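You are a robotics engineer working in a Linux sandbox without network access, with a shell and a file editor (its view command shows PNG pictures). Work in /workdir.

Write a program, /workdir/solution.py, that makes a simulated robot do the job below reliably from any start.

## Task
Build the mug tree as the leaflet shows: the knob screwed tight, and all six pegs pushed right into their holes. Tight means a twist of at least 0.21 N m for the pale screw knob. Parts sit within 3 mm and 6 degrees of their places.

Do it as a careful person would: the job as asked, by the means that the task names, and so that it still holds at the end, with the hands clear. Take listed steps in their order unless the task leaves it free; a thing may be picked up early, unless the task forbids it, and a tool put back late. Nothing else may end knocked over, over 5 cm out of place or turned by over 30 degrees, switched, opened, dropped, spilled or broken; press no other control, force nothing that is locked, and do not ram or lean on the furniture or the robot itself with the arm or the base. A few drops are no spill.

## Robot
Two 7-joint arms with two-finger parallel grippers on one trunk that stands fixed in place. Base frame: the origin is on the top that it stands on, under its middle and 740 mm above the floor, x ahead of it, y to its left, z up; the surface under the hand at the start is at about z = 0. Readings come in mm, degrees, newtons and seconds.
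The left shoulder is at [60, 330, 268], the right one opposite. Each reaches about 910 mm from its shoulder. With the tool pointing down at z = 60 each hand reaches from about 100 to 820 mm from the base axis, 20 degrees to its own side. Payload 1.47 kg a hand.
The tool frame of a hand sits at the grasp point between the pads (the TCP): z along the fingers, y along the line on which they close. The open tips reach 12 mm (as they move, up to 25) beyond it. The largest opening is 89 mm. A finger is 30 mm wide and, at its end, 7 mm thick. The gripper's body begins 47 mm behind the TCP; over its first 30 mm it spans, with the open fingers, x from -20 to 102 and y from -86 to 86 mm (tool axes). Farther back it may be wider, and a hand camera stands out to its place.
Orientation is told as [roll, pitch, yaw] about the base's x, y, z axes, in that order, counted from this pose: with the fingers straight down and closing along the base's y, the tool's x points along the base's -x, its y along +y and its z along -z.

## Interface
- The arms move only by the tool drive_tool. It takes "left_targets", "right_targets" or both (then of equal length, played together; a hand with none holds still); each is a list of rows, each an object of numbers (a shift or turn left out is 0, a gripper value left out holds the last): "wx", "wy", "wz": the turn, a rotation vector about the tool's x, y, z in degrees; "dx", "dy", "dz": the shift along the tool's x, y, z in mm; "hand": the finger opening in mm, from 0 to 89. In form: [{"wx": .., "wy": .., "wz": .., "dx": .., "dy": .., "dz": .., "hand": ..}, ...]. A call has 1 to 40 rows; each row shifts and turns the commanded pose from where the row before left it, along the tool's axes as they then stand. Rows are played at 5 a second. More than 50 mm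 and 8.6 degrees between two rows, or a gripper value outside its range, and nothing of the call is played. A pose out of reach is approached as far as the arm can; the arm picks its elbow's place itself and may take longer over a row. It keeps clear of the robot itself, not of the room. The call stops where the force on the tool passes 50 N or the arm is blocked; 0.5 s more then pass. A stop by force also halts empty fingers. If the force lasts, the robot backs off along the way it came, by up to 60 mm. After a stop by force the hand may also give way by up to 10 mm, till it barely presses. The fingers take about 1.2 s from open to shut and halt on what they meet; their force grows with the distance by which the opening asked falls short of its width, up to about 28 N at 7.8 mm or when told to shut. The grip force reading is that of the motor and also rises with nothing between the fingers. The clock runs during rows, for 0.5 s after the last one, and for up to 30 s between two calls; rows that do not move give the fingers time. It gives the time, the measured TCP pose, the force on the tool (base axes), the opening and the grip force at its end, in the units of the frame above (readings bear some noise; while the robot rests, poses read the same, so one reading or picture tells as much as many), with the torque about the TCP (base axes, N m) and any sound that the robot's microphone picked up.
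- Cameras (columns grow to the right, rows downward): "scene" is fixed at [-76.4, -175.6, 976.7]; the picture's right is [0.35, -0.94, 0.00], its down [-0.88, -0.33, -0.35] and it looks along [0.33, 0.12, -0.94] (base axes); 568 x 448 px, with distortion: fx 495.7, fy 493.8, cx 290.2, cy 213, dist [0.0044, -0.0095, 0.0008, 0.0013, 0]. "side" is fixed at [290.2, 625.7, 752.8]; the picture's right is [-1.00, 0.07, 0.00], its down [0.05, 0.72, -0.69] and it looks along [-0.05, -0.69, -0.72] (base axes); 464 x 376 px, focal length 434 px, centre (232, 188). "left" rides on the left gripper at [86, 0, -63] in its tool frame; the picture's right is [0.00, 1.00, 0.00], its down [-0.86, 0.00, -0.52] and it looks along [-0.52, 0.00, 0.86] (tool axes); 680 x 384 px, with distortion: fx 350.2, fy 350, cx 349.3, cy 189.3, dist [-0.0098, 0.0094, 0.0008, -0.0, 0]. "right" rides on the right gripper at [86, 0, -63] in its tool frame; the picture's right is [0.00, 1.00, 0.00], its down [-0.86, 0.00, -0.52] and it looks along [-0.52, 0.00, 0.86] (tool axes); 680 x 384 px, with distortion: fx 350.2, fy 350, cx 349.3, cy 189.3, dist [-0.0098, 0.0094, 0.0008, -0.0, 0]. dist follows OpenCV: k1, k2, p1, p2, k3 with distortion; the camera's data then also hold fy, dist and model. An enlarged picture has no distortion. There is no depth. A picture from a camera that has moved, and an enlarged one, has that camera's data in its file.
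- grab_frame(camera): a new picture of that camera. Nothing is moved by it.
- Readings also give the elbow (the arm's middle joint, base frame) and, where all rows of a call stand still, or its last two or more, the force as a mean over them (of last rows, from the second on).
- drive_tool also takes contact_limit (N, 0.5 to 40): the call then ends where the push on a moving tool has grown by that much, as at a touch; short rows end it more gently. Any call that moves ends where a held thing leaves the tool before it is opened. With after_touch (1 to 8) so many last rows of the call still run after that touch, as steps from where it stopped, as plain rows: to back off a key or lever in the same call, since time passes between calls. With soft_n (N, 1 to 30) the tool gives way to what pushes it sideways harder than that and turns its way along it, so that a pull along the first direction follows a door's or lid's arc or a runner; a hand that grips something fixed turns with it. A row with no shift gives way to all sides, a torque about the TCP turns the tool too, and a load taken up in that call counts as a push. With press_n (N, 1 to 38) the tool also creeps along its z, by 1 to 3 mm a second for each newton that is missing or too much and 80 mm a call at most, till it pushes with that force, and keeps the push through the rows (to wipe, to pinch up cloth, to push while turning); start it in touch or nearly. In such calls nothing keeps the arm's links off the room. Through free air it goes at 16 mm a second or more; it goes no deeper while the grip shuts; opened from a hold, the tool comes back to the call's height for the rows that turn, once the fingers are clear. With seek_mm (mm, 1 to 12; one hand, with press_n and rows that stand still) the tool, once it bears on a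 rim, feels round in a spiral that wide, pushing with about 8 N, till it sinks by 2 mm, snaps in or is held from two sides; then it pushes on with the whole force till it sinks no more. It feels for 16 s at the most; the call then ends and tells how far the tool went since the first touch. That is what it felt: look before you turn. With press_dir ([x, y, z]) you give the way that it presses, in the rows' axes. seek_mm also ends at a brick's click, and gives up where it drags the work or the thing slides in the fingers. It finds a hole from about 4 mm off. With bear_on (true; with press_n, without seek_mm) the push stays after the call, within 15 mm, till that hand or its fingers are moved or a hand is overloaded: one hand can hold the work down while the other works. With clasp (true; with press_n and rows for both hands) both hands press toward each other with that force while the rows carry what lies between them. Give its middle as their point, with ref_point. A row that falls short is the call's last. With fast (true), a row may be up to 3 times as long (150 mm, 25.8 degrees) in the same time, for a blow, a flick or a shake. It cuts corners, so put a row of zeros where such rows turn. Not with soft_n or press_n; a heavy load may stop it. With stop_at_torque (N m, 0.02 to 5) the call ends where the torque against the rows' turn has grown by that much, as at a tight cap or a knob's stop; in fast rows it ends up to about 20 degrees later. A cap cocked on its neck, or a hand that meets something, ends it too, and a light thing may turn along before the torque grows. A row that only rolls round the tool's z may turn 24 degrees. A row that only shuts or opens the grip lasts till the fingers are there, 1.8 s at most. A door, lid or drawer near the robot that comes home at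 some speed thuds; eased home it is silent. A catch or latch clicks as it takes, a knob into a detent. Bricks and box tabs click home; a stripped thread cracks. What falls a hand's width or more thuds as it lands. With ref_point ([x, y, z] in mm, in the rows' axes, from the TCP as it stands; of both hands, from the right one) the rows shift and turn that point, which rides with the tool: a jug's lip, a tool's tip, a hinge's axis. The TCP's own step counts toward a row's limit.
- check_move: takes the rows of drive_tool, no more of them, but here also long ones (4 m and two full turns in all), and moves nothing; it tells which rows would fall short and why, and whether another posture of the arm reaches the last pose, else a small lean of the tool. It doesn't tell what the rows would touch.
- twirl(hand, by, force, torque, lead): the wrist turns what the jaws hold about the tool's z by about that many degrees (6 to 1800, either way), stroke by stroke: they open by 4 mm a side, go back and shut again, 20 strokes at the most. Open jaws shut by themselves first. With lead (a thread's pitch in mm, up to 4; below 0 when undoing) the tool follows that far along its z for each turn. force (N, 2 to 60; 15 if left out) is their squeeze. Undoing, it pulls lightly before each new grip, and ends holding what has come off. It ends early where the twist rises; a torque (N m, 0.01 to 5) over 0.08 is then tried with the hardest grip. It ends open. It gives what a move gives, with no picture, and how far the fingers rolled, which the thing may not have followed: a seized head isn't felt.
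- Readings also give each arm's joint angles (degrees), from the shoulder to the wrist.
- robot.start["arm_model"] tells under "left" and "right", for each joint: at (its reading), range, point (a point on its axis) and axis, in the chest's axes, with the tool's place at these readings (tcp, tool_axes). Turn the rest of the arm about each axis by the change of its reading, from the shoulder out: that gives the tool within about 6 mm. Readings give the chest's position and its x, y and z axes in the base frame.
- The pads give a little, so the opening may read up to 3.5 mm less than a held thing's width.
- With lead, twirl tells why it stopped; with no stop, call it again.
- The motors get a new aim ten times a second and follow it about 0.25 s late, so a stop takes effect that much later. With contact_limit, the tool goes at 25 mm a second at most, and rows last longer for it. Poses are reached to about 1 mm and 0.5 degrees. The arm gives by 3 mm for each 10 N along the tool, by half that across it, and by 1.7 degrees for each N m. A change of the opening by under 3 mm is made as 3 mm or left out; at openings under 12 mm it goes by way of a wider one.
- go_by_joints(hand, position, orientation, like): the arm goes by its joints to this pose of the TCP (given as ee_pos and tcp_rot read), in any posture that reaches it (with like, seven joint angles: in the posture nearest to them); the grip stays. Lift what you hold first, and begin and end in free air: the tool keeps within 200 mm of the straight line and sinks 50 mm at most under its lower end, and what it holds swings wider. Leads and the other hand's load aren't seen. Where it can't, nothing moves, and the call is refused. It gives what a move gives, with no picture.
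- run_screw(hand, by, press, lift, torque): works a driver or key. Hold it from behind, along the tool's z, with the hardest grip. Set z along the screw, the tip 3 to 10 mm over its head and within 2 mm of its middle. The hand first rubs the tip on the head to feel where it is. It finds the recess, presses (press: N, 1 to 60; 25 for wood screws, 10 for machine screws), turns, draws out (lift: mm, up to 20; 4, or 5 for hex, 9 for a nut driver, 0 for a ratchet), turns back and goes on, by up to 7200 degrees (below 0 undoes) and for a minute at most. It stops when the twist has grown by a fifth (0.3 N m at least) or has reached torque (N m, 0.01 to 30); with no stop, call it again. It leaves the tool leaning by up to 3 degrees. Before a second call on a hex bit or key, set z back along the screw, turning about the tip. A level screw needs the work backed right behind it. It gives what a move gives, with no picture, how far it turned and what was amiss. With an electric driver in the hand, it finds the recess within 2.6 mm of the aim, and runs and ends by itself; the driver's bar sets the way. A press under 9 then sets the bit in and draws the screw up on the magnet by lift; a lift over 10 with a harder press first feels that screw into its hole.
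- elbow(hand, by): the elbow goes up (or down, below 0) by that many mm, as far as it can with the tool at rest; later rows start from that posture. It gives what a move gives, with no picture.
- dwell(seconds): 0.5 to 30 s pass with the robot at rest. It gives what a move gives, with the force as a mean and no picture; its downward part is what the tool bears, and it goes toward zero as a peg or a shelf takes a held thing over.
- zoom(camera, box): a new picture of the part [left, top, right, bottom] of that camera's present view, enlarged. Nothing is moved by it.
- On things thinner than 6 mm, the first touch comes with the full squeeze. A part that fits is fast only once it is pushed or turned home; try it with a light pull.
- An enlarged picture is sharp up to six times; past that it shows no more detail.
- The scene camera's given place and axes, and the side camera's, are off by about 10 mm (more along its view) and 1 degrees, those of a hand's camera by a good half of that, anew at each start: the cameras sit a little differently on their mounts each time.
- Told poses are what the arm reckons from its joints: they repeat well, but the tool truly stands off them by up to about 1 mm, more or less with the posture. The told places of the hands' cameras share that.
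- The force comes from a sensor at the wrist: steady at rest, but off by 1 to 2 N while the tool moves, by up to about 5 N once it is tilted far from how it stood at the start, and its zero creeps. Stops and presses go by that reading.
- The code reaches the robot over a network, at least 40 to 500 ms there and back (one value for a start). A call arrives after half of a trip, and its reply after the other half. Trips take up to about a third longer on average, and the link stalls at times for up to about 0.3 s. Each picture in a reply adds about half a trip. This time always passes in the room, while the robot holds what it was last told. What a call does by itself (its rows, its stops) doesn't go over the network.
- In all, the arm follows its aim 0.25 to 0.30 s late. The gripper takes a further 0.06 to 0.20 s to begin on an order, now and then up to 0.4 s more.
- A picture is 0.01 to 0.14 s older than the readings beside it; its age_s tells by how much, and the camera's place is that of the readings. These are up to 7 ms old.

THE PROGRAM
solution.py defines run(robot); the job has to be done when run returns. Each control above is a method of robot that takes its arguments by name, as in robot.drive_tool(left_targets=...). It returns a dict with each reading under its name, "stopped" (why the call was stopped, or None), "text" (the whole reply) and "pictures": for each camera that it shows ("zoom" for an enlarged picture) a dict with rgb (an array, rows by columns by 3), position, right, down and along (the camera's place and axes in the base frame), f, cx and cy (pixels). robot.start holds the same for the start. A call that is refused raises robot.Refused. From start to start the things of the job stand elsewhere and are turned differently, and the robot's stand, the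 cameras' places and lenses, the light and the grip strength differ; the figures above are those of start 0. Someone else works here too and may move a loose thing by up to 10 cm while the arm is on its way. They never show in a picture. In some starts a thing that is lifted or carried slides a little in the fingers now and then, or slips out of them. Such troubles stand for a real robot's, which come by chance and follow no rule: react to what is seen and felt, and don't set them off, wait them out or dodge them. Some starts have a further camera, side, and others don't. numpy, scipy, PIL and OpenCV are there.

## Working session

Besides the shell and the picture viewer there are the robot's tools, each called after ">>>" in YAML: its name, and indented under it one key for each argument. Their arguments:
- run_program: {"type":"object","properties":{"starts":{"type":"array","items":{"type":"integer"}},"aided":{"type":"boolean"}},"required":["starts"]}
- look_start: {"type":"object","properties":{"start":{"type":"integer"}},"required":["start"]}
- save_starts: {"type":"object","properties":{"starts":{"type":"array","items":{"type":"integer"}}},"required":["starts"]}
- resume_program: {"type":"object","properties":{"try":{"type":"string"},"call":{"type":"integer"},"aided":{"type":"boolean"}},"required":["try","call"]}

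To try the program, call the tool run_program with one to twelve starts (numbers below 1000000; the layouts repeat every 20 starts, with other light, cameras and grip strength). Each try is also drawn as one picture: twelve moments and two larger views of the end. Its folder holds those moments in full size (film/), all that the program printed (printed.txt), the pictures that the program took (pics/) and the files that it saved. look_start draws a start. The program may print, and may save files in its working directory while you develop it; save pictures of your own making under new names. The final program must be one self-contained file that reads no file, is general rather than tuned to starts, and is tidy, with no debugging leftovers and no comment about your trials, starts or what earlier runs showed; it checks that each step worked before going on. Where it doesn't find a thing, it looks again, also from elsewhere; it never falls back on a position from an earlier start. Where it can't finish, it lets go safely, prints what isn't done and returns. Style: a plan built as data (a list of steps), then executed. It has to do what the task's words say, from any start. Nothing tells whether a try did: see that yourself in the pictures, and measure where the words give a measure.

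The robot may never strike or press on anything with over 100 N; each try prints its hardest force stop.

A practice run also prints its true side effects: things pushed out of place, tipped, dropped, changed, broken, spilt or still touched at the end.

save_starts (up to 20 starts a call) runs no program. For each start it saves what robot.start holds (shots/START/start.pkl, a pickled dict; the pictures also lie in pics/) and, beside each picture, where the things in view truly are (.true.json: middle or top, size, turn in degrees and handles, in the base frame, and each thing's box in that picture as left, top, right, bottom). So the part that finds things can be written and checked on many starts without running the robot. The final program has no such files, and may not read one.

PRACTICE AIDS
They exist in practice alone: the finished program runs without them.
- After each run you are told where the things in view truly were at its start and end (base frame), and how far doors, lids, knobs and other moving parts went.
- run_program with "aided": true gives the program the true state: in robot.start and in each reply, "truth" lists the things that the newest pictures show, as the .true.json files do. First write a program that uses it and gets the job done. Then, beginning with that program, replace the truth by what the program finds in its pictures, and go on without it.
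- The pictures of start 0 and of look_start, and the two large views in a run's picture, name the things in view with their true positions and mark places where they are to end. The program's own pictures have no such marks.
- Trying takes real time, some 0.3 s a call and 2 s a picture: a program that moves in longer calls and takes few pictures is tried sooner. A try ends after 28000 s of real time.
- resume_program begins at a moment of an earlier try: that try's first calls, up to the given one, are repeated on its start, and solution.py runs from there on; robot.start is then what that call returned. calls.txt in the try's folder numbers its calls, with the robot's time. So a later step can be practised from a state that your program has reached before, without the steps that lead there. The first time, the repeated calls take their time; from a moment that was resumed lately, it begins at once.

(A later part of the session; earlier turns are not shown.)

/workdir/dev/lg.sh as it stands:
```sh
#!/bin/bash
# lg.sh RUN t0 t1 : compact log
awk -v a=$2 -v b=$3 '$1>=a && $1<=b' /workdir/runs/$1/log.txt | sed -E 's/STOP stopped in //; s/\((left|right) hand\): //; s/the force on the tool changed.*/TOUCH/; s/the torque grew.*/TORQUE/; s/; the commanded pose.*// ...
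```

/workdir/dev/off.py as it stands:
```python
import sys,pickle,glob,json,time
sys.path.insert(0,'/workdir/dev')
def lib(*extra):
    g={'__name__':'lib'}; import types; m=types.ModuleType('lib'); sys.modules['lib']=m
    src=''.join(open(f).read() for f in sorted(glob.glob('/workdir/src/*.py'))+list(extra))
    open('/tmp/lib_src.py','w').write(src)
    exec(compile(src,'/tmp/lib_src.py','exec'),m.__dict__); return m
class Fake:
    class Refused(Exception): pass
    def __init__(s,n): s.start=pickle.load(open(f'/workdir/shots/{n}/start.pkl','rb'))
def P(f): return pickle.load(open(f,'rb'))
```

View /workdir/dev/m.png

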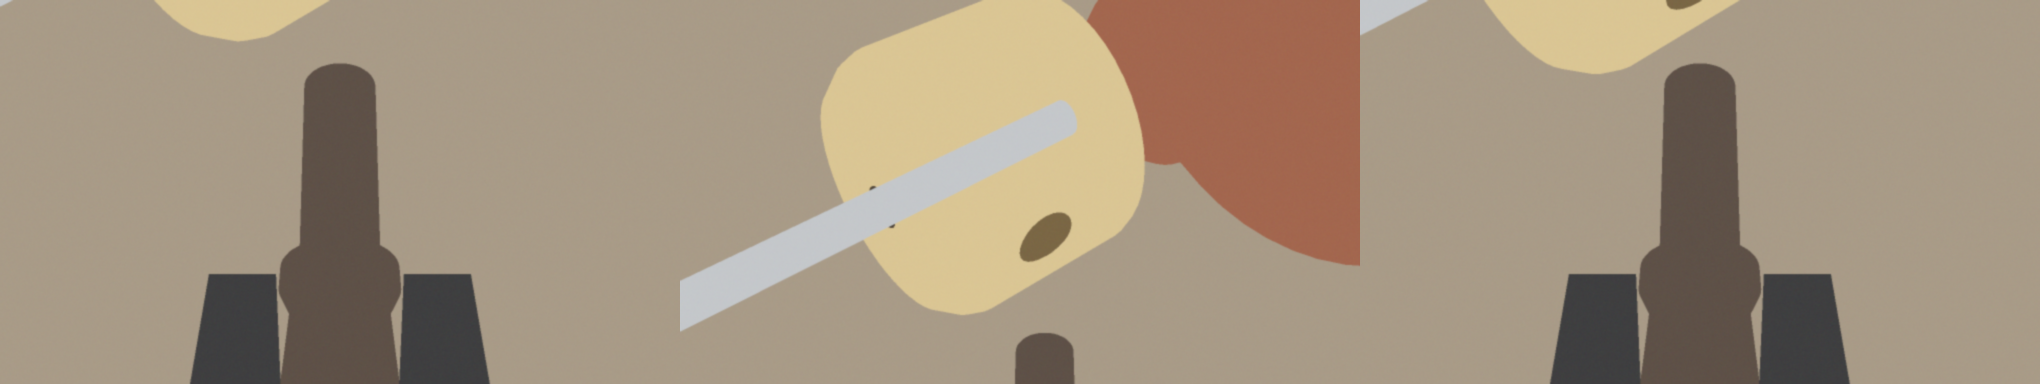

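>>> run_program:
  starts: [5,8,10,28]
  aided: true

```text
start 5: the program crashed; ended at 197 s after 119 calls; force stops 0; side effects: tree hub is still touched; picture: runs/019_start5/film.png
truly, at the start (base frame, mm): mug tree foot middle [291.0, 52.0, 141.0], turned -101.0 degrees; pale peg hub middle [438.0, 333.0, 25.0], turned 162.0 degrees; dark mug peg middle [344.0, -147.0, 56.0], turned 64.0 degrees; dark mug peg middle [323.0, -190.0, 56.0], turned 64.0 degrees; dark mug peg middle [302.0, -233.0, 56.0], turned 64.0 degrees; pale peg hub middle [352.0, 277.0, 25.0], turned -99.0 degrees; dark mug peg middle [387.0, -169.0, 56.0], turned 64.0 degrees; dark mug peg middle [366.0, -212.0, 56.0], turned 64.0 degrees; dark mug peg middle [345.0, -255.0, 56.0], turned 64.0 degrees; long red spacer middle [386.0, 193.0, 26.0], turned -114.0 degrees; short red collar middle [209.0, 413.0, 10.0], turned 154.0 degrees; pale screw knob middle [451.0, 30.0, 16.0], turned 142.0 degrees; peg block middle [344.0, -201.0, 14.0], turned -116.0 degrees; mug tree leaflet middle [638.0, 365.0, 133.0], turned -83.0 degrees; round mallet middle [645.0, -490.0, 120.0], turned 90.0 degrees
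truly, at the end (base frame, mm): mug tree foot middle [293.0, 52.0, 141.0], turned -101.0 degrees; pale peg hub middle [293.0, 52.0, 123.0], turned 169.0 degrees; dark mug peg middle [344.0, -147.0, 56.0], turned 64.0 degrees; dark mug peg middle [323.0, -190.0, 56.0], turned 64.0 degrees; dark mug peg middle [302.0, -233.0, 56.0], turned 64.0 degrees; pale peg hub middle [352.0, 277.0, 25.0], turned -99.0 degrees; dark mug peg middle [3.0, 258.0, 7.0], turned 96.0 degrees; dark mug peg middle [366.0, -212.0, 56.0], turned 64.0 degrees; dark mug peg middle [345.0, -255.0, 56.0], turned 64.0 degrees; long red spacer middle [386.0, 193.0, 26.0], turned -114.0 degrees; short red collar middle [209.0, 413.0, 10.0], turned 154.0 degrees; pale screw knob middle [451.0, 30.0, 16.0], turned 142.0 degrees; peg block middle [344.0, -201.0, 14.0], turned -116.0 degrees
oad[  3.7   0.3  64.1] STOP caught
off[ 0  0] start[ 0.4 -3.4] end[-10.2  -3.9  -1.2] F[  2.   -2.2 -13.6] load[  7.    0.1  61.2] STOP caught
off[ 0  0] start[-0.2 -1.5] end[-10.7  -4.    0.5] F[ 0.  -0.9 -8.2] load[10.7 -0.  59. ] STOP caught
off[ 0  0] start[ 0.6 -1.5] end[-11.9  -3.3  -0.2] F[  0.8  -2.2 -11.8] load[14.5 -0.1 56.7] STOP caught
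push [-20.5  -3.9   1.4] [ 0.9  0.2  0.2] 
push [-18.2  -4.1   1.5] [ 1.   0.1  0.1] 
push [-16.8  -4.3   1.4] [ 0.9  0.4 -0. ] 
push [-14.6  -4.    1.3] [ 0.8  0.1  0.2] 
push [-13.1  -3.9   1.3] [ 1.   0.1  0.1] 
push [-11.4  -4.1   1.1] [ 1.6 -0.   1.3] 
push [-10.8  -4.    1. ] [ 1.1  0.2  3.8] 
push [-10.1  -3.8   1.2] [ 0.6  0.6  6.2] 
push [-9.2 -5.5  0.2] [ 3.  -0.5  7.1] 
push [-8.1 -5.7 -0.4] [ 3.2 -0.1 10.2] 
push [-6.9 -5.3 -0.4] [ 3.  -0.9 10.6] 
push [-6.6 -5.1 -1. ] [  2.7   0.3  14.9] 
after 13 N [('mug tree foot', [294.0, 52.0, 141.0], 0), ('pale peg hub', [294.0, 52.0, 123.0], 0), ('dark mug peg', [221.0, 46.0, 159.0], 48)]
pull [-6.7 -5.4 -1.1] [ 3.6 -2.   9.3] 
pull [-6.8 -5.6 -0.9] [ 3.7 -2.5  6.4] 
pull [-7.  -5.6 -0.2] [ 4.3 -3.3  3.4] 
pull [-8.1 -5.5  0.7] [ 3.8 -1.9  1.7] 
pull [-9.5 -4.6  1. ] [ 1.5 -0.4  1. ] 
push [-8.6 -4.7  0.8] [ 2. -0.  4.] 
push [-8.2 -4.3  0.9] [ 2.3 -0.5  6.4] 
touch [   5.7    8.2  101. ]
pressed [  7.6  14.2  86.4] [ 0.8 -0.2  0.1] t_elbow: [84.0, -402.0, 556.0]
right joints allow a turn about the tool's z of: [280.0, -60.0]
chest position: [-0.1, 0.2, 267.9]
chest axes: [[1.0, 0.0, 0.0001], [0.0, 1.0, 0.0], [-0.0001, 0.0, 1.0]]
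after 28 N [('mug tree foot', [293.0, 52.0, 141.0], 0), ('pale peg hub', [293.0, 52.0, 123.0], 0)]
real 844 196.2
Traceback (most recent call last):
  File "solution.py", line 2196, in run
    try: experiment(robot)
         ~~~~~~~~~~^^^^^^^
  File "solution.py", line 2188, in experiment
    pull('pull')
    ~~~~^^^^^^^^
  File "solution.py", line 2175, in pull
    if step(-1.8, tag) < -7: break
       ~~~~^^^^^^^^^^^
  File "solution.py", line 2169, in step
    r = arm.drive(rows_for(arm.aim, np.array([shifted(arm.aim, -ax * d)] * 3))); arm.aim = shifted(arm.aim, -ax * d)
  File "solution.py", line 305, in drive
    raise Lost(f"the {name} slipped out of the fingers")
<run_path>.Lost: the peg slipped out of the fingers

start 8: the program ran to its end; ended at 290 s after 197 calls; force stops 0; side effects: tree hub is still touched; tree peg is still touched; picture: runs/019_start8/film.png
truly, at the start (base frame, mm): mug tree foot middle [383.0, 57.0, 141.0], turned -93.0 degrees; pale peg hub middle [291.0, 262.0, 25.0], turned -71.0 degrees; dark mug peg middle [337.0, -131.0, 56.0], turned 54.0 degrees; dark mug peg middle [309.0, -170.0, 56.0], turned 54.0 degrees; dark mug peg middle [281.0, -209.0, 56.0], turned 54.0 degrees; pale peg hub middle [187.0, -24.0, 25.0], turned -44.0 degrees; dark mug peg middle [376.0, -159.0, 56.0], turned 54.0 degrees; dark mug peg middle [348.0, -198.0, 56.0], turned 54.0 degrees; dark mug peg middle [320.0, -237.0, 56.0], turned 54.0 degrees; long red spacer middle [448.0, 186.0, 26.0], turned -88.0 degrees; short red collar middle [367.0, 332.0, 10.0], turned 8.0 degrees; pale screw knob middle [459.0, -79.0, 16.0], turned 177.0 degrees; peg block middle [329.0, -184.0, 14.0], turned -126.0 degrees; mug tree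 leaflet middle [629.0, 404.0, 133.0], turned -86.0 degrees
truly, at the end (base frame, mm): mug tree foot middle [387.0, 58.0, 141.0], turned -93.0 degrees; pale peg hub middle [387.0, 58.0, 123.0], turned -29.0 degrees; dark mug peg middle [337.0, -131.0, 56.0], turned 54.0 degrees; dark mug peg middle [309.0, -170.0, 56.0], turned 54.0 degrees; dark mug peg middle [281.0, -209.0, 56.0], turned 54.0 degrees; pale peg hub middle [187.0, -24.0, 25.0], turned -44.0 degrees; dark mug peg middle [318.0, 17.0, 172.0], turned -35.0 degrees; dark mug peg middle [348.0, -198.0, 56.0], turned 54.0 degrees; dark mug peg middle [320.0, -237.0, 56.0], turned 54.0 degrees; long red spacer middle [448.0, 186.0, 26.0], turned -88.0 degrees; short red collar middle [367.0, 332.0, 10.0], turned 8.0 degrees; pale screw knob middle [459.0, -79.0, 16.0], turned 177.0 degrees; peg block middle [329.0, -184.0, 14.0], turned -126.0 degrees; mug tree leaflet middle [629.0, 404.0, 133.0], turned -86.0 degrees
.6] 
push [ 14.8   1.1   0.5] [-2.4 -1.5  0.3] 
push [ 16.7   1.3   0.4] [-3.4 -2.2  0.5] 
push [ 18.6   1.    0.3] [-2.2 -1.7  0.5] 
push [ 20.3   1.3   0.1] [-2.5 -1.   0.5] 
push [ 21.7   1.5   0.3] [-2.6 -2.   0.7] 
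push [ 22.1   1.6   0.3] [-2.2 -1.3  5.6] 
touch [-1.5  1.4 95.8]
pressed [-3.1  3.1 92.2] [-9.4 -2.  33.3]  [30.0, -296.9, 562.0]
right joints allow a turn about the tool's z of: [120.0, -240.0]
chest position: [-0.2, 0.1, 267.9]
chest axes: [[1.0, 0.0, 0.0004], [0.0, 1.0, 0.0001], [-0.0004, -0.0001, 1.0]]
after 44 N [('mug tree foot', [388.0, 59.0, 141.0], 0), ('pale peg hub', [388.0, 59.0, 123.0], 0), ('dark mug peg', [345.0, 34.0, 143.0], 52)]
pull [ 19.9   1.7   0.6] [-5.5 -2.2 -0.5] 
pull [ 17.4   1.4   0.9] [-4.3 -1.9 -0.5] 
pull [ 16.3   1.4   0.6] [-4.7 -2.3  0. ] 
pull [ 13.9   1.1   0.8] [-5.  -2.6 -0.7] 
pull [ 12.2   1.2   0.8] [-3.4 -0.9  0.6] 
push [ 14.4   1.2   0.8] [-4.5 -1.1  1.8] 
push [ 15.3   1.4   0.9] [-4.6 -1.6  1.7] 
push [ 17.6   1.1   0.8] [-4.4 -0.9  1.6] 
push [ 19.4   1.2   0.8] [-4.8 -1.4  0.8] 
push [ 20.4   1.3   0.8] [-4.8 -0.5  4.3] 
off[ 0  0] start[ 0.5  0. ] end[11.9 -0.  -0.3] F[-0.6 -0.6  0.6] load[-0.7 -0.2 67.3]  IN
off[ 0.   1.3] start[-0.   1.1] end[ 13.6   0.3   0.9] F[ 0.1  0.1  0.1] load[ 0.3 -0.1 67.4]  IN
off[ 0.  -1.3] start[-0.1 -2. ] end[12.9 -0.1 -0.5] F[ 0.3  0.9  0.7] load[  0.1   0.3  67.3]  IN
off[ 1.3  0. ] start[ 0.7  0.9] end[ 12.5   0.3   0. ] F[ 3.   0.4  1.4] load[  1.7   0.3  67.2]  IN
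off[-1.3  0. ] start[-1.6  0. ] end[12.5 -1.  -0.2] F[-1.3 -0.9  0.3] load[  2.    0.4  67.3]  IN
off[ 0.   2.2] start[ 0.5  2.7] end[ 12.1   0.1   1.7] F[-0.5 -1.7  2.1] load[ 2.  -0.1 67.3]  IN
off[ 0.  -2.2] start[-0.2 -2.4] end[-0.9  0.5 -1. ] F[ 0.1  0.8 -0.5] load[-0.2 -0.1 67.5] STOP caught
off[ 1.3  1.3] start[ 1.7  2.1] end[ 13.    0.3   0.7] F[ 2.3 -1.   1.5] load[  1.2   0.3  67.3]  IN
off[-1.3 -1.3] start[-1.5 -1.6] end[-0.4 -1.6 -1. ] F[ 0.5  0.4  0. ] load[  0.4   0.4  67.4] STOP caught
off[ 2.3  0. ] start[ 2.3  0.9] end[13.2 -0.1 -0. ] F[ 3.6 -0.4  2.4] load[  0.6   0.4  67.4]  IN
off[-2.3  0. ] start[-2.9  0.1] end[12.8 -1.2  0.1] F[-1.1  0.   1. ] load[  0.6   0.4  67.5]  IN
off[ 0  3] start[ 1.1  2.8] end[-0.  -0.5  2.4] F[ 0.   0.4  0. ] load[ 0.9 -0.1 67.5] STOP caught
off[ 0 -3] start[ 0.7 -2.1] end[-1.2 -2.4 -3. ] F[ 0.3  0.6 -0.1] load[-1.5  0.2 67.5] STOP caught
off[ 0  0] start[-0.7  0.4] end[ 13.    0.2   0.2] F[ 2.9 -0.2  2.3] load[-1.4  0.3 67.4]  IN
real 1410 289.9

start 10: the program crashed; ended at 194 s after 134 calls; force stops 1, the hardest at 50 N; side effects: tree peg is still touched; tree hub is still touched; picture: runs/019_start10/film.png
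truly, at the start (base frame, mm): mug tree foot middle [355.0, 28.0, 141.0], turned -14.0 degrees; pale peg hub middle [257.0, 364.0, 25.0], turned 30.0 degrees; dark mug peg middle [399.0, -156.0, 56.0], turned 101.0 degrees; dark mug peg middle [408.0, -203.0, 56.0], turned 101.0 degrees; dark mug peg middle [417.0, -250.0, 56.0], turned 101.0 degrees; pale peg hub middle [176.0, 153.0, 25.0], turned -148.0 degrees; dark mug peg middle [446.0, -147.0, 56.0], turned 101.0 degrees; dark mug peg middle [455.0, -194.0, 56.0], turned 101.0 degrees; dark mug peg middle [464.0, -241.0, 56.0], turned 101.0 degrees; long red spacer middle [262.0, 240.0, 26.0], turned -138.0 degrees; short red collar middle [427.0, 260.0, 10.0], turned -15.0 degrees; pale screw knob middle [529.0, 19.0, 16.0], turned -64.0 degrees; peg block middle [432.0, -199.0, 14.0], turned -79.0 degrees; mug tree leaflet middle [669.0, 300.0, 133.0], turned -78.0 degrees; round mallet middle [645.0, -490.0, 120.0], turned 90.0 degrees
truly, at the end (base frame, mm): mug tree foot middle [363.0, 31.0, 141.0], turned -13.0 degrees; pale peg hub middle [257.0, 364.0, 25.0], turned 30.0 degrees; dark mug peg middle [399.0, -156.0, 56.0], turned 101.0 degrees; dark mug peg middle [408.0, -203.0, 56.0], turned 101.0 degrees; dark mug peg middle [291.0, -13.0, 168.0], turned 145.0 degrees; pale peg hub middle [363.0, 31.0, 123.0], turned -27.0 degrees; dark mug peg middle [446.0, -147.0, 56.0], turned 101.0 degrees; dark mug peg middle [455.0, -194.0, 56.0], turned 101.0 degrees; dark mug peg middle [464.0, -241.0, 56.0], turned 101.0 degrees; long red spacer middle [262.0, 240.0, 26.0], turned -138.0 degrees; short red collar middle [427.0, 260.0, 10.0], turned -15.0 degrees; pale screw knob middle [529.0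, 19.0, 16.0], turned -64.0 degrees; peg block middle [432.0, -199.0, 14.0], turned -79.0 degrees; mug tree leaflet middle [669.0, 300.0, 133.0], turned -78.0 degrees
, 29.0, 123.0], 0)]
pull [ 21.4   1.2   1.4] [-3.3  0.5 -1.4] 
pull [ 19.1   1.2   1.6] [-3.  -0.2 -1.3] 
pull [ 17.5   1.1   1.8] [-3.6  0.3 -1.8] 
pull [ 15.8   0.9   1.6] [-3.2  0.7 -1.8] 
pull [ 13.3   1.    1.7] [-3.1  0.6 -1.6] 
push [ 14.6   0.6   1.8] [-3.6  0.9  1.3] 
push [ 16.4   0.9   1.5] [-3.3  1.   1.7] 
push [ 18.2   1.    1.6] [-3.1  0.8  1.3] 
push [ 20.2   1.1   1.6] [-3.2  0.9  1.7] 
push [ 21.1   0.9   1.6] [-3.5  0.5  1.5] 
push [ 21.6   0.9   1.7] [-3.3  2.5  8.5] 
touch [ 0.2 -2.2 95.9]
pressed [-3.2 -1.  90.9] [-0.   0.4  2.8] right joints allow a turn about the tool's z of: [100.0, -190.0]
chest position: [-0.1, 0.2, 268.0]
chest axes: [[1.0, 0.0, 0.0], [0.0, 1.0, 0.0], [0.0, 0.0, 1.0]]
stops so far: 1, the hardest at 50 N
after 44 N [('mug tree foot', [364.0, 32.0, 141.0], 0), ('dark mug peg', [322.0, 5.0, 143.0], 52), ('pale peg hub', [364.0, 32.0, 123.0], 0)]
pull [ 21.7   5.2   1.2] [-4.3  0.6 -2. ] 
pull [ 19.1   5.    1.2] [-4.2  0.5 -2. ] 
pull [ 17.6   5.2   1.2] [-4.1  0.4 -1.8] 
pull [ 15.6   5.1   1.3] [-4.   0.4 -1.8] 
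pull [ 14.    5.2   1.3] [-4.3  0.7 -2. ] 
push [ 14.6   5.3   1.3] [-4.4  0.5  2.1] 
push [ 16.3   5.1   1.3] [-3.5  0.9  1.8] 
push [ 17.7   5.1   1.2] [-4.3  0.6  2.3] 
push [ 20.3   5.2   1.2] [-4.6  1.2  2.4] 
push [ 21.6   5.4   1.2] [-4.6  0.6  2.6] 
push [ 23.3   5.5   1. ] [-5.   0.2  3.3] 
push [ 23.9   5.6   0.9] [-5.1  1.4  9.2] 
real 792 193.2
Traceback (most recent call last):
  File "solution.py", line 2196, in run
    try: experiment(robot)
         ~~~~~~~~~~^^^^^^^
  File "solution.py", line 2193, in experiment
    mouth, d = enter(up, side)
               ~~~~~^^^^^^^^^^
  File "solution.py", line 2155, in enter
    mouth = sight(2, 3); off = np.array([0, up, side]); pts = [(*p, 0) for p in SCOOP + [(end, 0)]]
  File "solution.py", line 2151, in sight
    return peg_frame(b.sight_hole(arm, hub, angle, shift, turn, [arm.carried]), angle, 0)
                     ~~~~~~~~~~~~^^^^^^^^^^^^^^^^^^^^^^^^^^^^^^^^^^^^^^^^^^^^^
  File "solution.py", line 1915, in sight_hole
    seen = self.bench.measure_hub(view, hub, shift, turn, hiding)
  File "solution.py", line 1384, in measure_hub
    raise Lost("a hub is not where it should be")
<run_path>.Lost: a hub is not where it should be

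start 28: the program ran to its end; ended at 287 s after 202 calls; force stops 0; side effects: tree foot is still touched; tree hub is still touched; tree peg is still touched; picture: runs/019_start28/film.png
truly, at the start (base frame, mm): mug tree foot middle [383.0, 57.0, 141.0], turned -93.0 degrees; pale peg hub middle [291.0, 262.0, 25.0], turned -71.0 degrees; dark mug peg middle [337.0, -131.0, 56.0], turned 54.0 degrees; dark mug peg middle [309.0, -170.0, 56.0], turned 54.0 degrees; dark mug peg middle [281.0, -209.0, 56.0], turned 54.0 degrees; pale peg hub middle [187.0, -24.0, 25.0], turned -44.0 degrees; dark mug peg middle [376.0, -159.0, 56.0], turned 54.0 degrees; dark mug peg middle [348.0, -198.0, 56.0], turned 54.0 degrees; dark mug peg middle [320.0, -237.0, 56.0], turned 54.0 degrees; long red spacer middle [448.0, 186.0, 26.0], turned -88.0 degrees; short red collar middle [367.0, 332.0, 10.0], turned 8.0 degrees; pale screw knob middle [459.0, -79.0, 16.0], turned 177.0 degrees; peg block middle [329.0, -184.0, 14.0], turned -126.0 degrees; mug tree leaflet middle [629.0, 404.0, 133.0], turned -86.0 degrees
truly, at the end (base frame, mm): mug tree foot middle [385.0, 56.0, 141.0], turned -95.0 degrees; pale peg hub middle [385.0, 56.0, 123.0], turned -29.0 degrees; dark mug peg middle [338.0, -131.0, 56.0], turned 54.0 degrees; dark mug peg middle [309.0, -170.0, 56.0], turned 54.0 degrees; dark mug peg middle [281.0, -209.0, 56.0], turned 54.0 degrees; pale peg hub middle [187.0, -24.0, 25.0], turned -44.0 degrees; dark mug peg middle [316.0, 15.0, 172.0], turned 145.0 degrees; dark mug peg middle [348.0, -198.0, 56.0], turned 54.0 degrees; dark mug peg middle [320.0, -237.0, 56.0], turned 54.0 degrees; long red spacer middle [448.0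, 186.0, 26.0], turned -88.0 degrees; short red collar middle [367.0, 332.0, 10.0], turned 8.0 degrees; pale screw knob middle [459.0, -79.0, 16.0], turned 177.0 degrees; peg block middle [329.0, -184.0, 14.0], turned -126.0 degrees; mug tree leaflet middle [629.0, 404.0, 133.0], turned -86.0 degrees
14.8  1.2 -0.3] [-1.1 -0.2  0.4] 
push [16.5  1.  -0.2] [-1.9  0.3  0.9] 
push [18.4  1.2 -0.2] [-2.   0.1  1.2] 
push [ 20.2   1.2   0. ] [-2.2  0.1  1.1] 
push [21.7  1.2 -0.3] [-2.6  0.4  2.2] 
push [21.7  1.2 -0.3] [-3.1  0.3  6.7] 
touch [-0.1 -2.4 95.8]
pressed [-3.3 -0.5 91. ] [-7.9 -0.1 35.4] -118.9, -260.0, 495.0]
right joints allow a turn about the tool's z of: [230.0, -210.0]
chest position: [-0.1, 0.1, 268.1]
chest axes: [[1.0, 0.0, 0.0004], [0.0, 1.0, 0.0001], [-0.0004, -0.0001, 1.0]]
after 44 N [('mug tree foot', [386.0, 57.0, 141.0], 0), ('pale peg hub', [386.0, 57.0, 123.0], 0), ('dark mug peg', [344.0, 31.0, 143.0], 52)]
pull [ 21.2   1.7   0.3] [-3.   1.  -1.1] 
pull [ 19.6   1.3   0.6] [-2.5  0.9 -1.3] 
pull [ 17.8   1.5   0.7] [-2.4  0.7 -1.8] 
pull [ 15.8   1.3   0.7] [-2.2  1.3 -0.6] 
pull [ 14.    1.3   0.3] [-2.   1.9 -1.4] 
push [ 15.7   1.3   0.4] [-2.2  1.3  0.5] 
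push [ 17.2   1.4   0.5] [-2.2  0.9  0.1] 
push [ 19.2   1.5   0.3] [-2.8  1.6  0.8] 
push [ 20.4   1.4   0.5] [-2.8  1.1  0.6] 
push [ 21.6   1.5   0.3] [-2.6  1.5  2.9] 
push [ 21.8   1.6   0.4] [-1.6  1.4 10.4] 
off[ 0  0] start[ 0.1 -0.9] end[ 12.4   0.2   0.4] F[ 0.1  0.7  0.3] load[-1.6  0.5 66.5]  IN
off[ 0.   1.3] start[-0.1  1. ] end[-0.5  0.1  1.4] F[ 0.7 -0.7 -0.6] load[-0.6  0.  66.5] STOP caught
off[ 0.  -1.3] start[-0.6 -0.8] end[13.2 -0.2 -0.7] F[ 2.7  1.   1.5] load[ 0.7 -0.  66.6]  IN
off[ 1.3  0. ] start[ 0.8 -0.1] end[12.9 -0.2  0.1] F[ 3.3 -0.   1.6] load[-0.2 -0.1 66.8]  IN
off[-1.3  0. ] start[-2.3 -0.9] end[13.3 -0.4  0.3] F[ 0.1  0.8  0.8] load[-0.1 -0.1 67.1]  IN
off[ 0.   2.2] start[ 1.2  1.4] end[ 0.3 -1.8  1. ] F[ 2.4 -1.3  2.3] load[ 0.4 -0.1 67.1] STOP caught
off[ 0.  -2.2] start[ 0. -3.] end[13.7 -0.2 -1.4] F[ 1.3  0.2  0.8] load[ 1.  -0.1 67.1]  IN
off[ 1.3  1.3] start[ 1.5  0.8] end[ 12.7   0.4   0.7] F[ 2.  -1.6  1.2] load[-0.  -0.1 67.2]  IN
off[-1.3 -1.3] start[-1.2 -1.3] end[12.2 -1.2 -1. ] F[-0.7 -0.5 -0.4] load[ 2.1 -0.1 67.2]  IN
off[ 2.3  0. ] start[ 2.2 -0.7] end[ 13.2   0.6   0.4] F[ 3.  -0.4  1.4] load[  1.3   0.3  67.2]  IN
off[-2.3  0. ] start[-2.3 -0.6] end[12.3 -1.4  0.3] F[-1.1  0.   1.1] load[ 2.  -0.  67.3]  IN
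off[ 0  3] start[ 0.1  2.7] end[-2.  -2.2  3.1] F[ 0.1 -0.3 -0.3] load[  2.1   0.2  67.2] STOP caught
off[ 0 -3] start[ 0.5 -3.2] end[-2.1 -1.8 -3.1] F[-0.2 -0.   0. ] load[  2.1   0.1  67.3] STOP caught
off[ 0  0] start[-0.8  0.5] end[12.7 -0.4  0.3] F[ 2.5 -1.   1.3] load[  2.    0.1  67.3]  IN
real 1376 287.1
```

```bash
cd /workdir; for n in 8 28 10 5; do echo "== $n"; grep -v "^right j\|^chest" runs/019_start$n/printed.txt | head -64 | cut -c1-170 | awk '/^push/{p=$0; next} /^pull/{c++; if(c%5==1||c%5==2){if(p)print p; p=""; print}; next} {if(p)print p; p=""; print}'; done
```

```text
== 8
roll 90.0
off[ 0  0] start[-0.2 -0.1] end[13.1  0.3 -0. ] F[ 0.7  1.  -0.2] load[-1.2  0.2 65.3]  IN
push [22.3  1.2 -0.7] [-2.9  0.3 14.8] 
after 13 N [('mug tree foot', [385.0, 58.0, 141.0], 0), ('pale peg hub', [385.0, 58.0, 123.0], 0), ('dark mug peg', [343.0, 34.0, 144.0], 50)]
pull [22.3  1.2 -0.6] [-2.2  0.2 11.5] 
pull [22.3  1.1 -0.6] [-2.5 -1.1  5.5] 
push [ 22.    0.9   0. ] [-2.2 -1.2  5.6] 
touch [-0.3  1.9 96.9]
pressed [-1.3  2.4 94.9] [-6.1 -1.8 22.1] _elbow: [25.9, -300.1, 562.0]
after 28 N [('mug tree foot', [387.0, 59.0, 141.0], 0), ('pale peg hub', [387.0, 59.0, 123.0], 0), ('dark mug peg', [344.0, 33.0, 143.0], 52)]
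pull [ 20.3   1.4   0.5] [-4.  -1.5  0.4] 
pull [ 18.2   1.5   0.4] [-2.6 -0.8  0.1] 
push [ 22.1   1.6   0.3] [-2.2 -1.3  5.6] 
touch [-1.5  1.4 95.8]
pressed [-3.1  3.1 92.2] [-9.4 -2.  33.3]  [30.0, -296.9, 562.0]
after 44 N [('mug tree foot', [388.0, 59.0, 141.0], 0), ('pale peg hub', [388.0, 59.0, 123.0], 0), ('dark mug peg', [345.0, 34.0, 143.0], 52)]
pull [ 19.9   1.7   0.6] [-5.5 -2.2 -0.5] 
pull [ 17.4   1.4   0.9] [-4.3 -1.9 -0.5] 
push [ 20.4   1.3   0.8] [-4.8 -0.5  4.3] 
off[ 0  0] start[ 0.5  0. ] end[11.9 -0.  -0.3] F[-0.6 -0.6  0.6] load[-0.7 -0.2 67.3]  IN
off[ 0.   1.3] start[-0.   1.1] end[ 13.6   0.3   0.9] F[ 0.1  0.1  0.1] load[ 0.3 -0.1 67.4]  IN
off[ 0.  -1.3] start[-0.1 -2. ] end[12.9 -0.1 -0.5] F[ 0.3  0.9  0.7] load[  0.1   0.3  67.3]  IN
off[ 1.3  0. ] start[ 0.7  0.9] end[ 12.5   0.3   0. ] F[ 3.   0.4  1.4] load[  1.7   0.3  67.2]  IN
off[-1.3  0. ] start[-1.6  0. ] end[12.5 -1.  -0.2] F[-1.3 -0.9  0.3] load[  2.    0.4  67.3]  IN
off[ 0.   2.2] start[ 0.5  2.7] end[ 12.1   0.1   1.7] F[-0.5 -1.7  2.1] load[ 2.  -0.1 67.3]  IN
off[ 0.  -2.2] start[-0.2 -2.4] end[-0.9  0.5 -1. ] F[ 0.1  0.8 -0.5] load[-0.2 -0.1 67.5] STOP caught
off[ 1.3  1.3] start[ 1.7  2.1] end[ 13.    0.3   0.7] F[ 2.3 -1.   1.5] load[  1.2   0.3  67.3]  IN
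off[-1.3 -1.3] start[-1.5 -1.6] end[-0.4 -1.6 -1. ] F[ 0.5  0.4  0. ] load[  0.4   0.4  67.4] STOP caught
off[ 2.3  0. ] start[ 2.3  0.9] end[13.2 -0.1 -0. ] F[ 3.6 -0.4  2.4] load[  0.6   0.4  67.4]  IN
off[-2.3  0. ] start[-2.9  0.1] end[12.8 -1.2  0.1] F[-1.1  0.   1. ] load[  0.6   0.4  67.5]  IN
off[ 0  3] start[ 1.1  2.8] end[-0.  -0.5  2.4] F[ 0.   0.4  0. ] load[ 0.9 -0.1 67.5] STOP caught
off[ 0 -3] start[ 0.7 -2.1] end[-1.2 -2.4 -3. ] F[ 0.3  0.6 -0.1] load[-1.5  0.2 67.5] STOP caught
off[ 0  0] start[-0.7  0.4] end[ 13.    0.2   0.2] F[ 2.9 -0.2  2.3] load[-1.4  0.3 67.4]  IN
real 1410 289.9
== 28
roll -89.99999999999999
off[ 0  0] start[ 0.6 -0.4] end[ 12.9   0.1   0.2] F[ 0.4 -0.4  0.4] load[-1.8  0.  65.7]  IN
push [ 23.1   0.8   0.4] [-0.3  0.3 14.6] 
after 13 N [('mug tree foot', [382.0, 55.0, 141.0], 0), ('pale peg hub', [382.0, 55.0, 123.0], 0), ('dark mug peg', [340.0, 31.0, 144.0], 50)]
pull [ 23.1   0.9   0.4] [  0.    0.4  10.9] 
pull [ 23.1   0.6   0.5] [-1.  -0.3  2. ] 
push [ 23.    0.4   0.1] [-0.3  0.6  9. ] 
touch [-0.4 -2.8 96.9]
pressed [-1.2 -1.9 93.7] [-4.5  0.2 28.3] [-81.1, -315.1, 529.8]
after 28 N [('mug tree foot', [385.0, 57.0, 141.0], 0), ('pale peg hub', [385.0, 57.0, 123.0], 0), ('dark mug peg', [342.0, 32.0, 143.0], 52)]
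pull [21.2  1.4 -0.3] [-2.8  0.1 -1.2] 
pull [18.4  1.3 -0.2] [-2.  -0.3 -0.8] 
push [21.7  1.2 -0.3] [-3.1  0.3  6.7] 
touch [-0.1 -2.4 95.8]
pressed [-3.3 -0.5 91. ] [-7.9 -0.1 35.4] -118.9, -260.0, 495.0]
after 44 N [('mug tree foot', [386.0, 57.0, 141.0], 0), ('pale peg hub', [386.0, 57.0, 123.0], 0), ('dark mug peg', [344.0, 31.0, 143.0], 52)]
pull [ 21.2   1.7   0.3] [-3.   1.  -1.1] 
pull [ 19.6   1.3   0.6] [-2.5  0.9 -1.3] 
push [ 21.8   1.6   0.4] [-1.6  1.4 10.4] 
off[ 0  0] start[ 0.1 -0.9] end[ 12.4   0.2   0.4] F[ 0.1  0.7  0.3] load[-1.6  0.5 66.5]  IN
off[ 0.   1.3] start[-0.1  1. ] end[-0.5  0.1  1.4] F[ 0.7 -0.7 -0.6] load[-0.6  0.  66.5] STOP caught
off[ 0.  -1.3] start[-0.6 -0.8] end[13.2 -0.2 -0.7] F[ 2.7  1.   1.5] load[ 0.7 -0.  66.6]  IN
off[ 1.3  0. ] start[ 0.8 -0.1] end[12.9 -0.2  0.1] F[ 3.3 -0.   1.6] load[-0.2 -0.1 66.8]  IN
off[-1.3  0. ] start[-2.3 -0.9] end[13.3 -0.4  0.3] F[ 0.1  0.8  0.8] load[-0.1 -0.1 67.1]  IN
off[ 0.   2.2] start[ 1.2  1.4] end[ 0.3 -1.8  1. ] F[ 2.4 -1.3  2.3] load[ 0.4 -0.1 67.1] STOP caught
off[ 0.  -2.2] start[ 0. -3.] end[13.7 -0.2 -1.4] F[ 1.3  0.2  0.8] load[ 1.  -0.1 67.1]  IN
off[ 1.3  1.3] start[ 1.5  0.8] end[ 12.7   0.4   0.7] F[ 2.  -1.6  1.2] load[-0.  -0.1 67.2]  IN
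off[-1.3 -1.3] start[-1.2 -1.3] end[12.2 -1.2 -1. ] F[-0.7 -0.5 -0.4] load[ 2.1 -0.1 67.2]  IN
off[ 2.3  0. ] start[ 2.2 -0.7] end[ 13.2   0.6   0.4] F[ 3.  -0.4  1.4] load[  1.3   0.3  67.2]  IN
off[-2.3  0. ] start[-2.3 -0.6] end[12.3 -1.4  0.3] F[-1.1  0.   1.1] load[ 2.  -0.  67.3]  IN
off[ 0  3] start[ 0.1  2.7] end[-2.  -2.2  3.1] F[ 0.1 -0.3 -0.3] load[  2.1   0.2  67.2] STOP caught
off[ 0 -3] start[ 0.5 -3.2] end[-2.1 -1.8 -3.1] F[-0.2 -0.   0. ] load[  2.1   0.1  67.3] STOP caught
off[ 0  0] start[-0.8  0.5] end[12.7 -0.4  0.3] F[ 2.5 -1.   1.3] load[  2.    0.1  67.3]  IN
real 1376 287.1
== 10
roll -89.99999999999999
off[ 0  0] start[ 0.9 -0.7] end[ 12.5   0.3   0.8] F[ 0.6 -0.7  0.6] load[-2.5  0.1 65.7]  IN
push [ 22.4   0.8   1.3] [-0.4  1.3 14.8] 
after 13 N [('mug tree foot', [357.0, 28.0, 141.0], 0), ('dark mug peg', [315.0, 3.0, 144.0], 50), ('pale peg hub', [357.0, 28.0, 123.0], 0)]
pull [ 22.4   0.8   1.4] [-0.2  1.5 11. ] 
pull [ 22.4   0.8   1.4] [-1.   0.4  2.7] 
push [ 22.6   0.4   1.4] [-0.6  1.   4.3] 
touch [-0.4 -2.3 96.7]
pressed [-1.  -1.6 94. ] [-4.5  1.8 27.1] elbow: [-70.9, -391.0, 528.2]
after 28 N [('mug tree foot', [360.0, 29.0, 141.0], 0), ('dark mug peg', [317.0, 3.0, 143.0], 52), ('pale peg hub', [359.0, 29.0, 123.0], 0)]
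pull [ 21.4   1.2   1.4] [-3.3  0.5 -1.4] 
pull [ 19.1   1.2   1.6] [-3.  -0.2 -1.3] 
push [ 21.6   0.9   1.7] [-3.3  2.5  8.5] 
touch [ 0.2 -2.2 95.9]
pressed [-3.2 -1.  90.9] [-0.   0.4  2.8] right joints allow a turn about the tool's z of: [100.0, -190.0]
stops so far: 1, the hardest at 50 N
after 44 N [('mug tree foot', [364.0, 32.0, 141.0], 0), ('dark mug peg', [322.0, 5.0, 143.0], 52), ('pale peg hub', [364.0, 32.0, 123.0], 0)]
pull [ 21.7   5.2   1.2] [-4.3  0.6 -2. ] 
pull [ 19.1   5.    1.2] [-4.2  0.5 -2. ] 
push [ 23.9   5.6   0.9] [-5.1  1.4  9.2] 
real 792 193.2
Traceback (most recent call last):
  File "solution.py", line 2196, in run
    try: experiment(robot)
         ~~~~~~~~~~^^^^^^^
  File "solution.py", line 2193, in experiment
    mouth, d = enter(up, side)
               ~~~~~^^^^^^^^^^
  File "solution.py", line 2155, in enter
    mouth = sight(2, 3); off = np.array([0, up, side]); pts = [(*p, 0) for p in SCOOP + [(end, 0)]]
  File "solution.py", line 2151, in sight
== 5
roll 74.99999999999999
off[ 0  0] start[-0.9 -1.1] end[-8.  -2.7 -1.4] F[-0.1 -0.1 -4.3] load[-1.7  0.3 65.5] STOP caught
off[ 0  0] start[-0.1 -2.2] end[-9.  -4.1 -1.9] F[ 1.2  0.1 -9.5] load[  3.7   0.3  64.1] STOP caught
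off[ 0  0] start[ 0.4 -3.4] end[-10.2  -3.9  -1.2] F[  2.   -2.2 -13.6] load[  7.    0.1  61.2] STOP caught
off[ 0  0] start[-0.2 -1.5] end[-10.7  -4.    0.5] F[ 0.  -0.9 -8.2] load[10.7 -0.  59. ] STOP caught
off[ 0  0] start[ 0.6 -1.5] end[-11.9  -3.3  -0.2] F[  0.8  -2.2 -11.8] load[14.5 -0.1 56.7] STOP caught
push [-6.6 -5.1 -1. ] [  2.7   0.3  14.9] 
after 13 N [('mug tree foot', [294.0, 52.0, 141.0], 0), ('pale peg hub', [294.0, 52.0, 123.0], 0), ('dark mug peg', [221.0, 46.0, 159.0], 48)]
pull [-6.7 -5.4 -1.1] [ 3.6 -2.   9.3] 
pull [-6.8 -5.6 -0.9] [ 3.7 -2.5  6.4] 
push [-8.2 -4.3  0.9] [ 2.3 -0.5  6.4] 
touch [   5.7    8.2  101. ]
pressed [  7.6  14.2  86.4] [ 0.8 -0.2  0.1] t_elbow: [84.0, -402.0, 556.0]
after 28 N [('mug tree foot', [293.0, 52.0, 141.0], 0), ('pale peg hub', [293.0, 52.0, 123.0], 0)]
real 844 196.2
Traceback (most recent call last):
  File "solution.py", line 2196, in run
    try: experiment(robot)
         ~~~~~~~~~~^^^^^^^
  File "solution.py", line 2188, in experiment
    pull('pull')
    ~~~~^^^^^^^^
  File "solution.py", line 2175, in pull
    if step(-1.8, tag) < -7: break
       ~~~~^^^^^^^^^^^
  File "solution.py", line 2169, in step
    r = arm.drive(rows_for(arm.aim, np.array([shifted(arm.aim, -ax * d)] * 3))); arm.aim = shifted(arm.aim, -ax * d)
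  File "solution.py", line 305, in drive
    raise Lost(f"the {name} slipped out of the fingers")
<run_path>.Lost: the peg slipped out of the fingers
```

```bash
cd /workdir && dev/lg.sh 019_start5 60 112 | grep -v measure_peg | head -60; S=1 C=3 python3 dev/vf.py 019_start5 v12 v13 v14 v15 v16 v18
```

```text
 62.2 l thread>go>travel n11 p[330.5 57.1 342.] F[0.6 -0.2 -0.1] tw-0.01 o58.0 
 62.2 PIC 9 left experiment>thread>look
 64.5 l experiment>thread n4 p[250.8 60.2 341.3] F[0.6 -0.2 0.1] tw-0.01 o58.0 
 64.5 PIC 10 left experiment>thread>look
 64.5 fit#3 experiment>thread>measure_load v[9, 10] ['hub'] d[0.9 -0. -1.7] r[0. 0. -0.] -> [16.2 -0. 31.2] yaw105.7 ag1.00 n84
 64.5 fit#4 experiment>thread>measure_load v[9, 10] ['hub'] d[1. -0. -2.] r[0. -0.2 -0.] -> [16.2 -0.1 31.] yaw105.7 ag1.00 n84
 64.5 fit#5 experiment>thread>measure_holes v[10] ['hub'] d[0. 0. -0.] r[-0.1 0. -0.2] -> [16.2 -0. 31.2] yaw104.6 ag0.67 n66
 64.5 fit#6 experiment>thread>measure_holes v[10] ['hub'] d[0. 0. -0.] r[0.1 -0. 0.2] -> [16.2 -0. 31.2] yaw101.7 ag0.67 n66
 64.5 fit#7 experiment>thread>measure_holes v[10] ['hub'] d[-0. 0. -0.] r[-0.2 0. -0.2] -> [16.1 -0. 31.2] yaw97.9 ag0.65 n66
 64.5 fit#8 experiment>thread>measure_tree v[9, 10] ['rod'] d[-0.1 -0.3 0.6] r[0. 0. 0.] -> [290.2 52.6 0.6] yaw0.0 ag0.94 n210
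 66.8 l thread>steer n3 p[291.5 57.3 338.5] F[0.4 -0.1 0.1] tw-0.00 o58.0 
 67.9 l thread>steer n1 p[290.1 57.1 326.7] F[0.5 -0.2 0.] tw-0.01 o58.0 
 69.0 l thread>steer n1 p[290.2 57.3 319.9] F[0.5 0.1 0.] tw-0.01 o58.0 
 71.0 l thread>sink n5 c8 p[290.5 56. 305.6] F[1. -1.2 0.7] tw-0.02 o58.0 
 79.3 l thread>sink n20 c8 p[290.3 55.7 133.2] F[0.4 0. 1.4] tw-0.01 o58.0 row 20 TOUCH
 80.7 l experiment>bear_down n2 {'press_n': 8, 'press_dir': [0.57, 0.0, 0.82], 'bear_on': True} p[290.3 55.6 133.2] F[-0.6 1.3 7.1] tw-0.02 o58.0 
 88.0 r take>go>travel n15 p[384.7 -167.6 168.7] F[-0.2 -0.2 0.] tw-0.01 o30.0 
 88.0 PIC 11 right fetch>take>look
 88.0 fit#9 take>confirm>settle v[11] ['peg'] d[0.1 -1.1 0.] r[0. 0. 0.] -> [386.6 -169. 8.] yaw0.0 ag0.74 n103
 90.2 r take>steer n3 p[386.8 -169. 135.7] F[-0.5 0.1 -0.2] tw-0.00 o30.0 
 93.3 r take>steer n3 c5 p[386.4 -168.3 84.2] F[-0.4 -0.3 0.] tw-0.01 o30.0 
 94.8 r take>steer n3 c5 p[386.7 -169.1 73.2] F[-0.4 0.1 0.2] tw-0.00 o30.0 
 94.8 PIC 12 right fetch>take>look
 94.8 fit#10 take>confirm>settle v[12] ['peg'] d[2.7 1.4 0.] r[0. 0. 0.] -> [389.3 -167.6 8.] yaw0.0 ag0.99 n85
 97.2 r fetch>take>set_fingers n1 p[386.8 -168.9 73.4] F[-0.5 0. 0.3] tw0.00 o14.0 
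 99.1 r fetch>take n5 p[386.7 -169. 102.8] F[-0.2 -0.5 -0.5] tw-0.00 o14.0 
 100.7 r fetch>take n3 p[386.7 -169.2 163.2] F[-0.4 -0.2 -0.3] tw0.00 o14.0 
 105.8 r experiment>go>travel n18 p[210.1 -14.2 189.9] F[-0.7 -0.2 -0.1] tw-0.01 o14.0 
 105.8 PIC 13 right experiment>sight>look
 105.8 PIC 14 right sight>sight_hole>look
 105.8 fit#20 sight>sight_hole>measure_hub v[14] ['hub'] d[0.3 1.1 -1.] r[0. 0. 0.] -> [290.4 53.6 97.] yaw-20.6 ag0.96 n107
 105.8 fit#21 sight_hole>measure_hub>measure_holes v[14] ['hub'] d[-0. -0. 0.] r[0. 0. 1.] -> [290.4 53.6 97.] yaw-43.7 ag0.91 n123
 105.8 fit#22 sight_hole>measure_hub>measure_holes v[14] ['hub'] d[-0. -0. 0.] r[0. 0. -1.1] -> [290.4 53.6 97.] yaw-41.7 ag0.88 n125
 105.8 fit#23 sight_hole>measure_hub>measure_holes v[14] ['hub'] d[-0. -0. 0.] r[0. 0. -1.4] -> [290.4 53.6 97.] yaw-38.1 ag0.87 n126
 109.3 r experiment>steer n6 p[198.2 23.6 183.9] F[-0.3 -0.4 -0.4] tw0.00 o14.0 
 109.3 PIC 15 right enter>sight>look
 109.3 PIC 16 right sight>sight_hole>look
 109.3 fit#33 sight>sight_hole>measure_hub v[16] ['hub'] d[0.6 0. -0.6] r[0. 0. 0.] -> [291. 53.7 97.4] yaw-43.7 ag0.94 n100
 109.3 fit#34 sight_hole>measure_hub>measure_holes v[16] ['hub'] d[-0. 0. 0.] r[0. 0. -2.9] -> [291. 53.7 97.4] yaw-52.5 ag0.94 n104
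 109.3 fit#35 sight_hole>measure_hub>measure_holes v[16] ['hub'] d[-0. -0. 0.] r[0. 0. -0.9] -> [291. 53.7 97.4] yaw-46.6 ag0.91 n108
 109.3 fit#36 sight_hole>measure_hub>measure_holes v[16] ['hub'] d[-0. -0. 0.] r[0. 0. -0.3] -> [291. 53.6 97.4] yaw-42.0 ag0.86 n115
```

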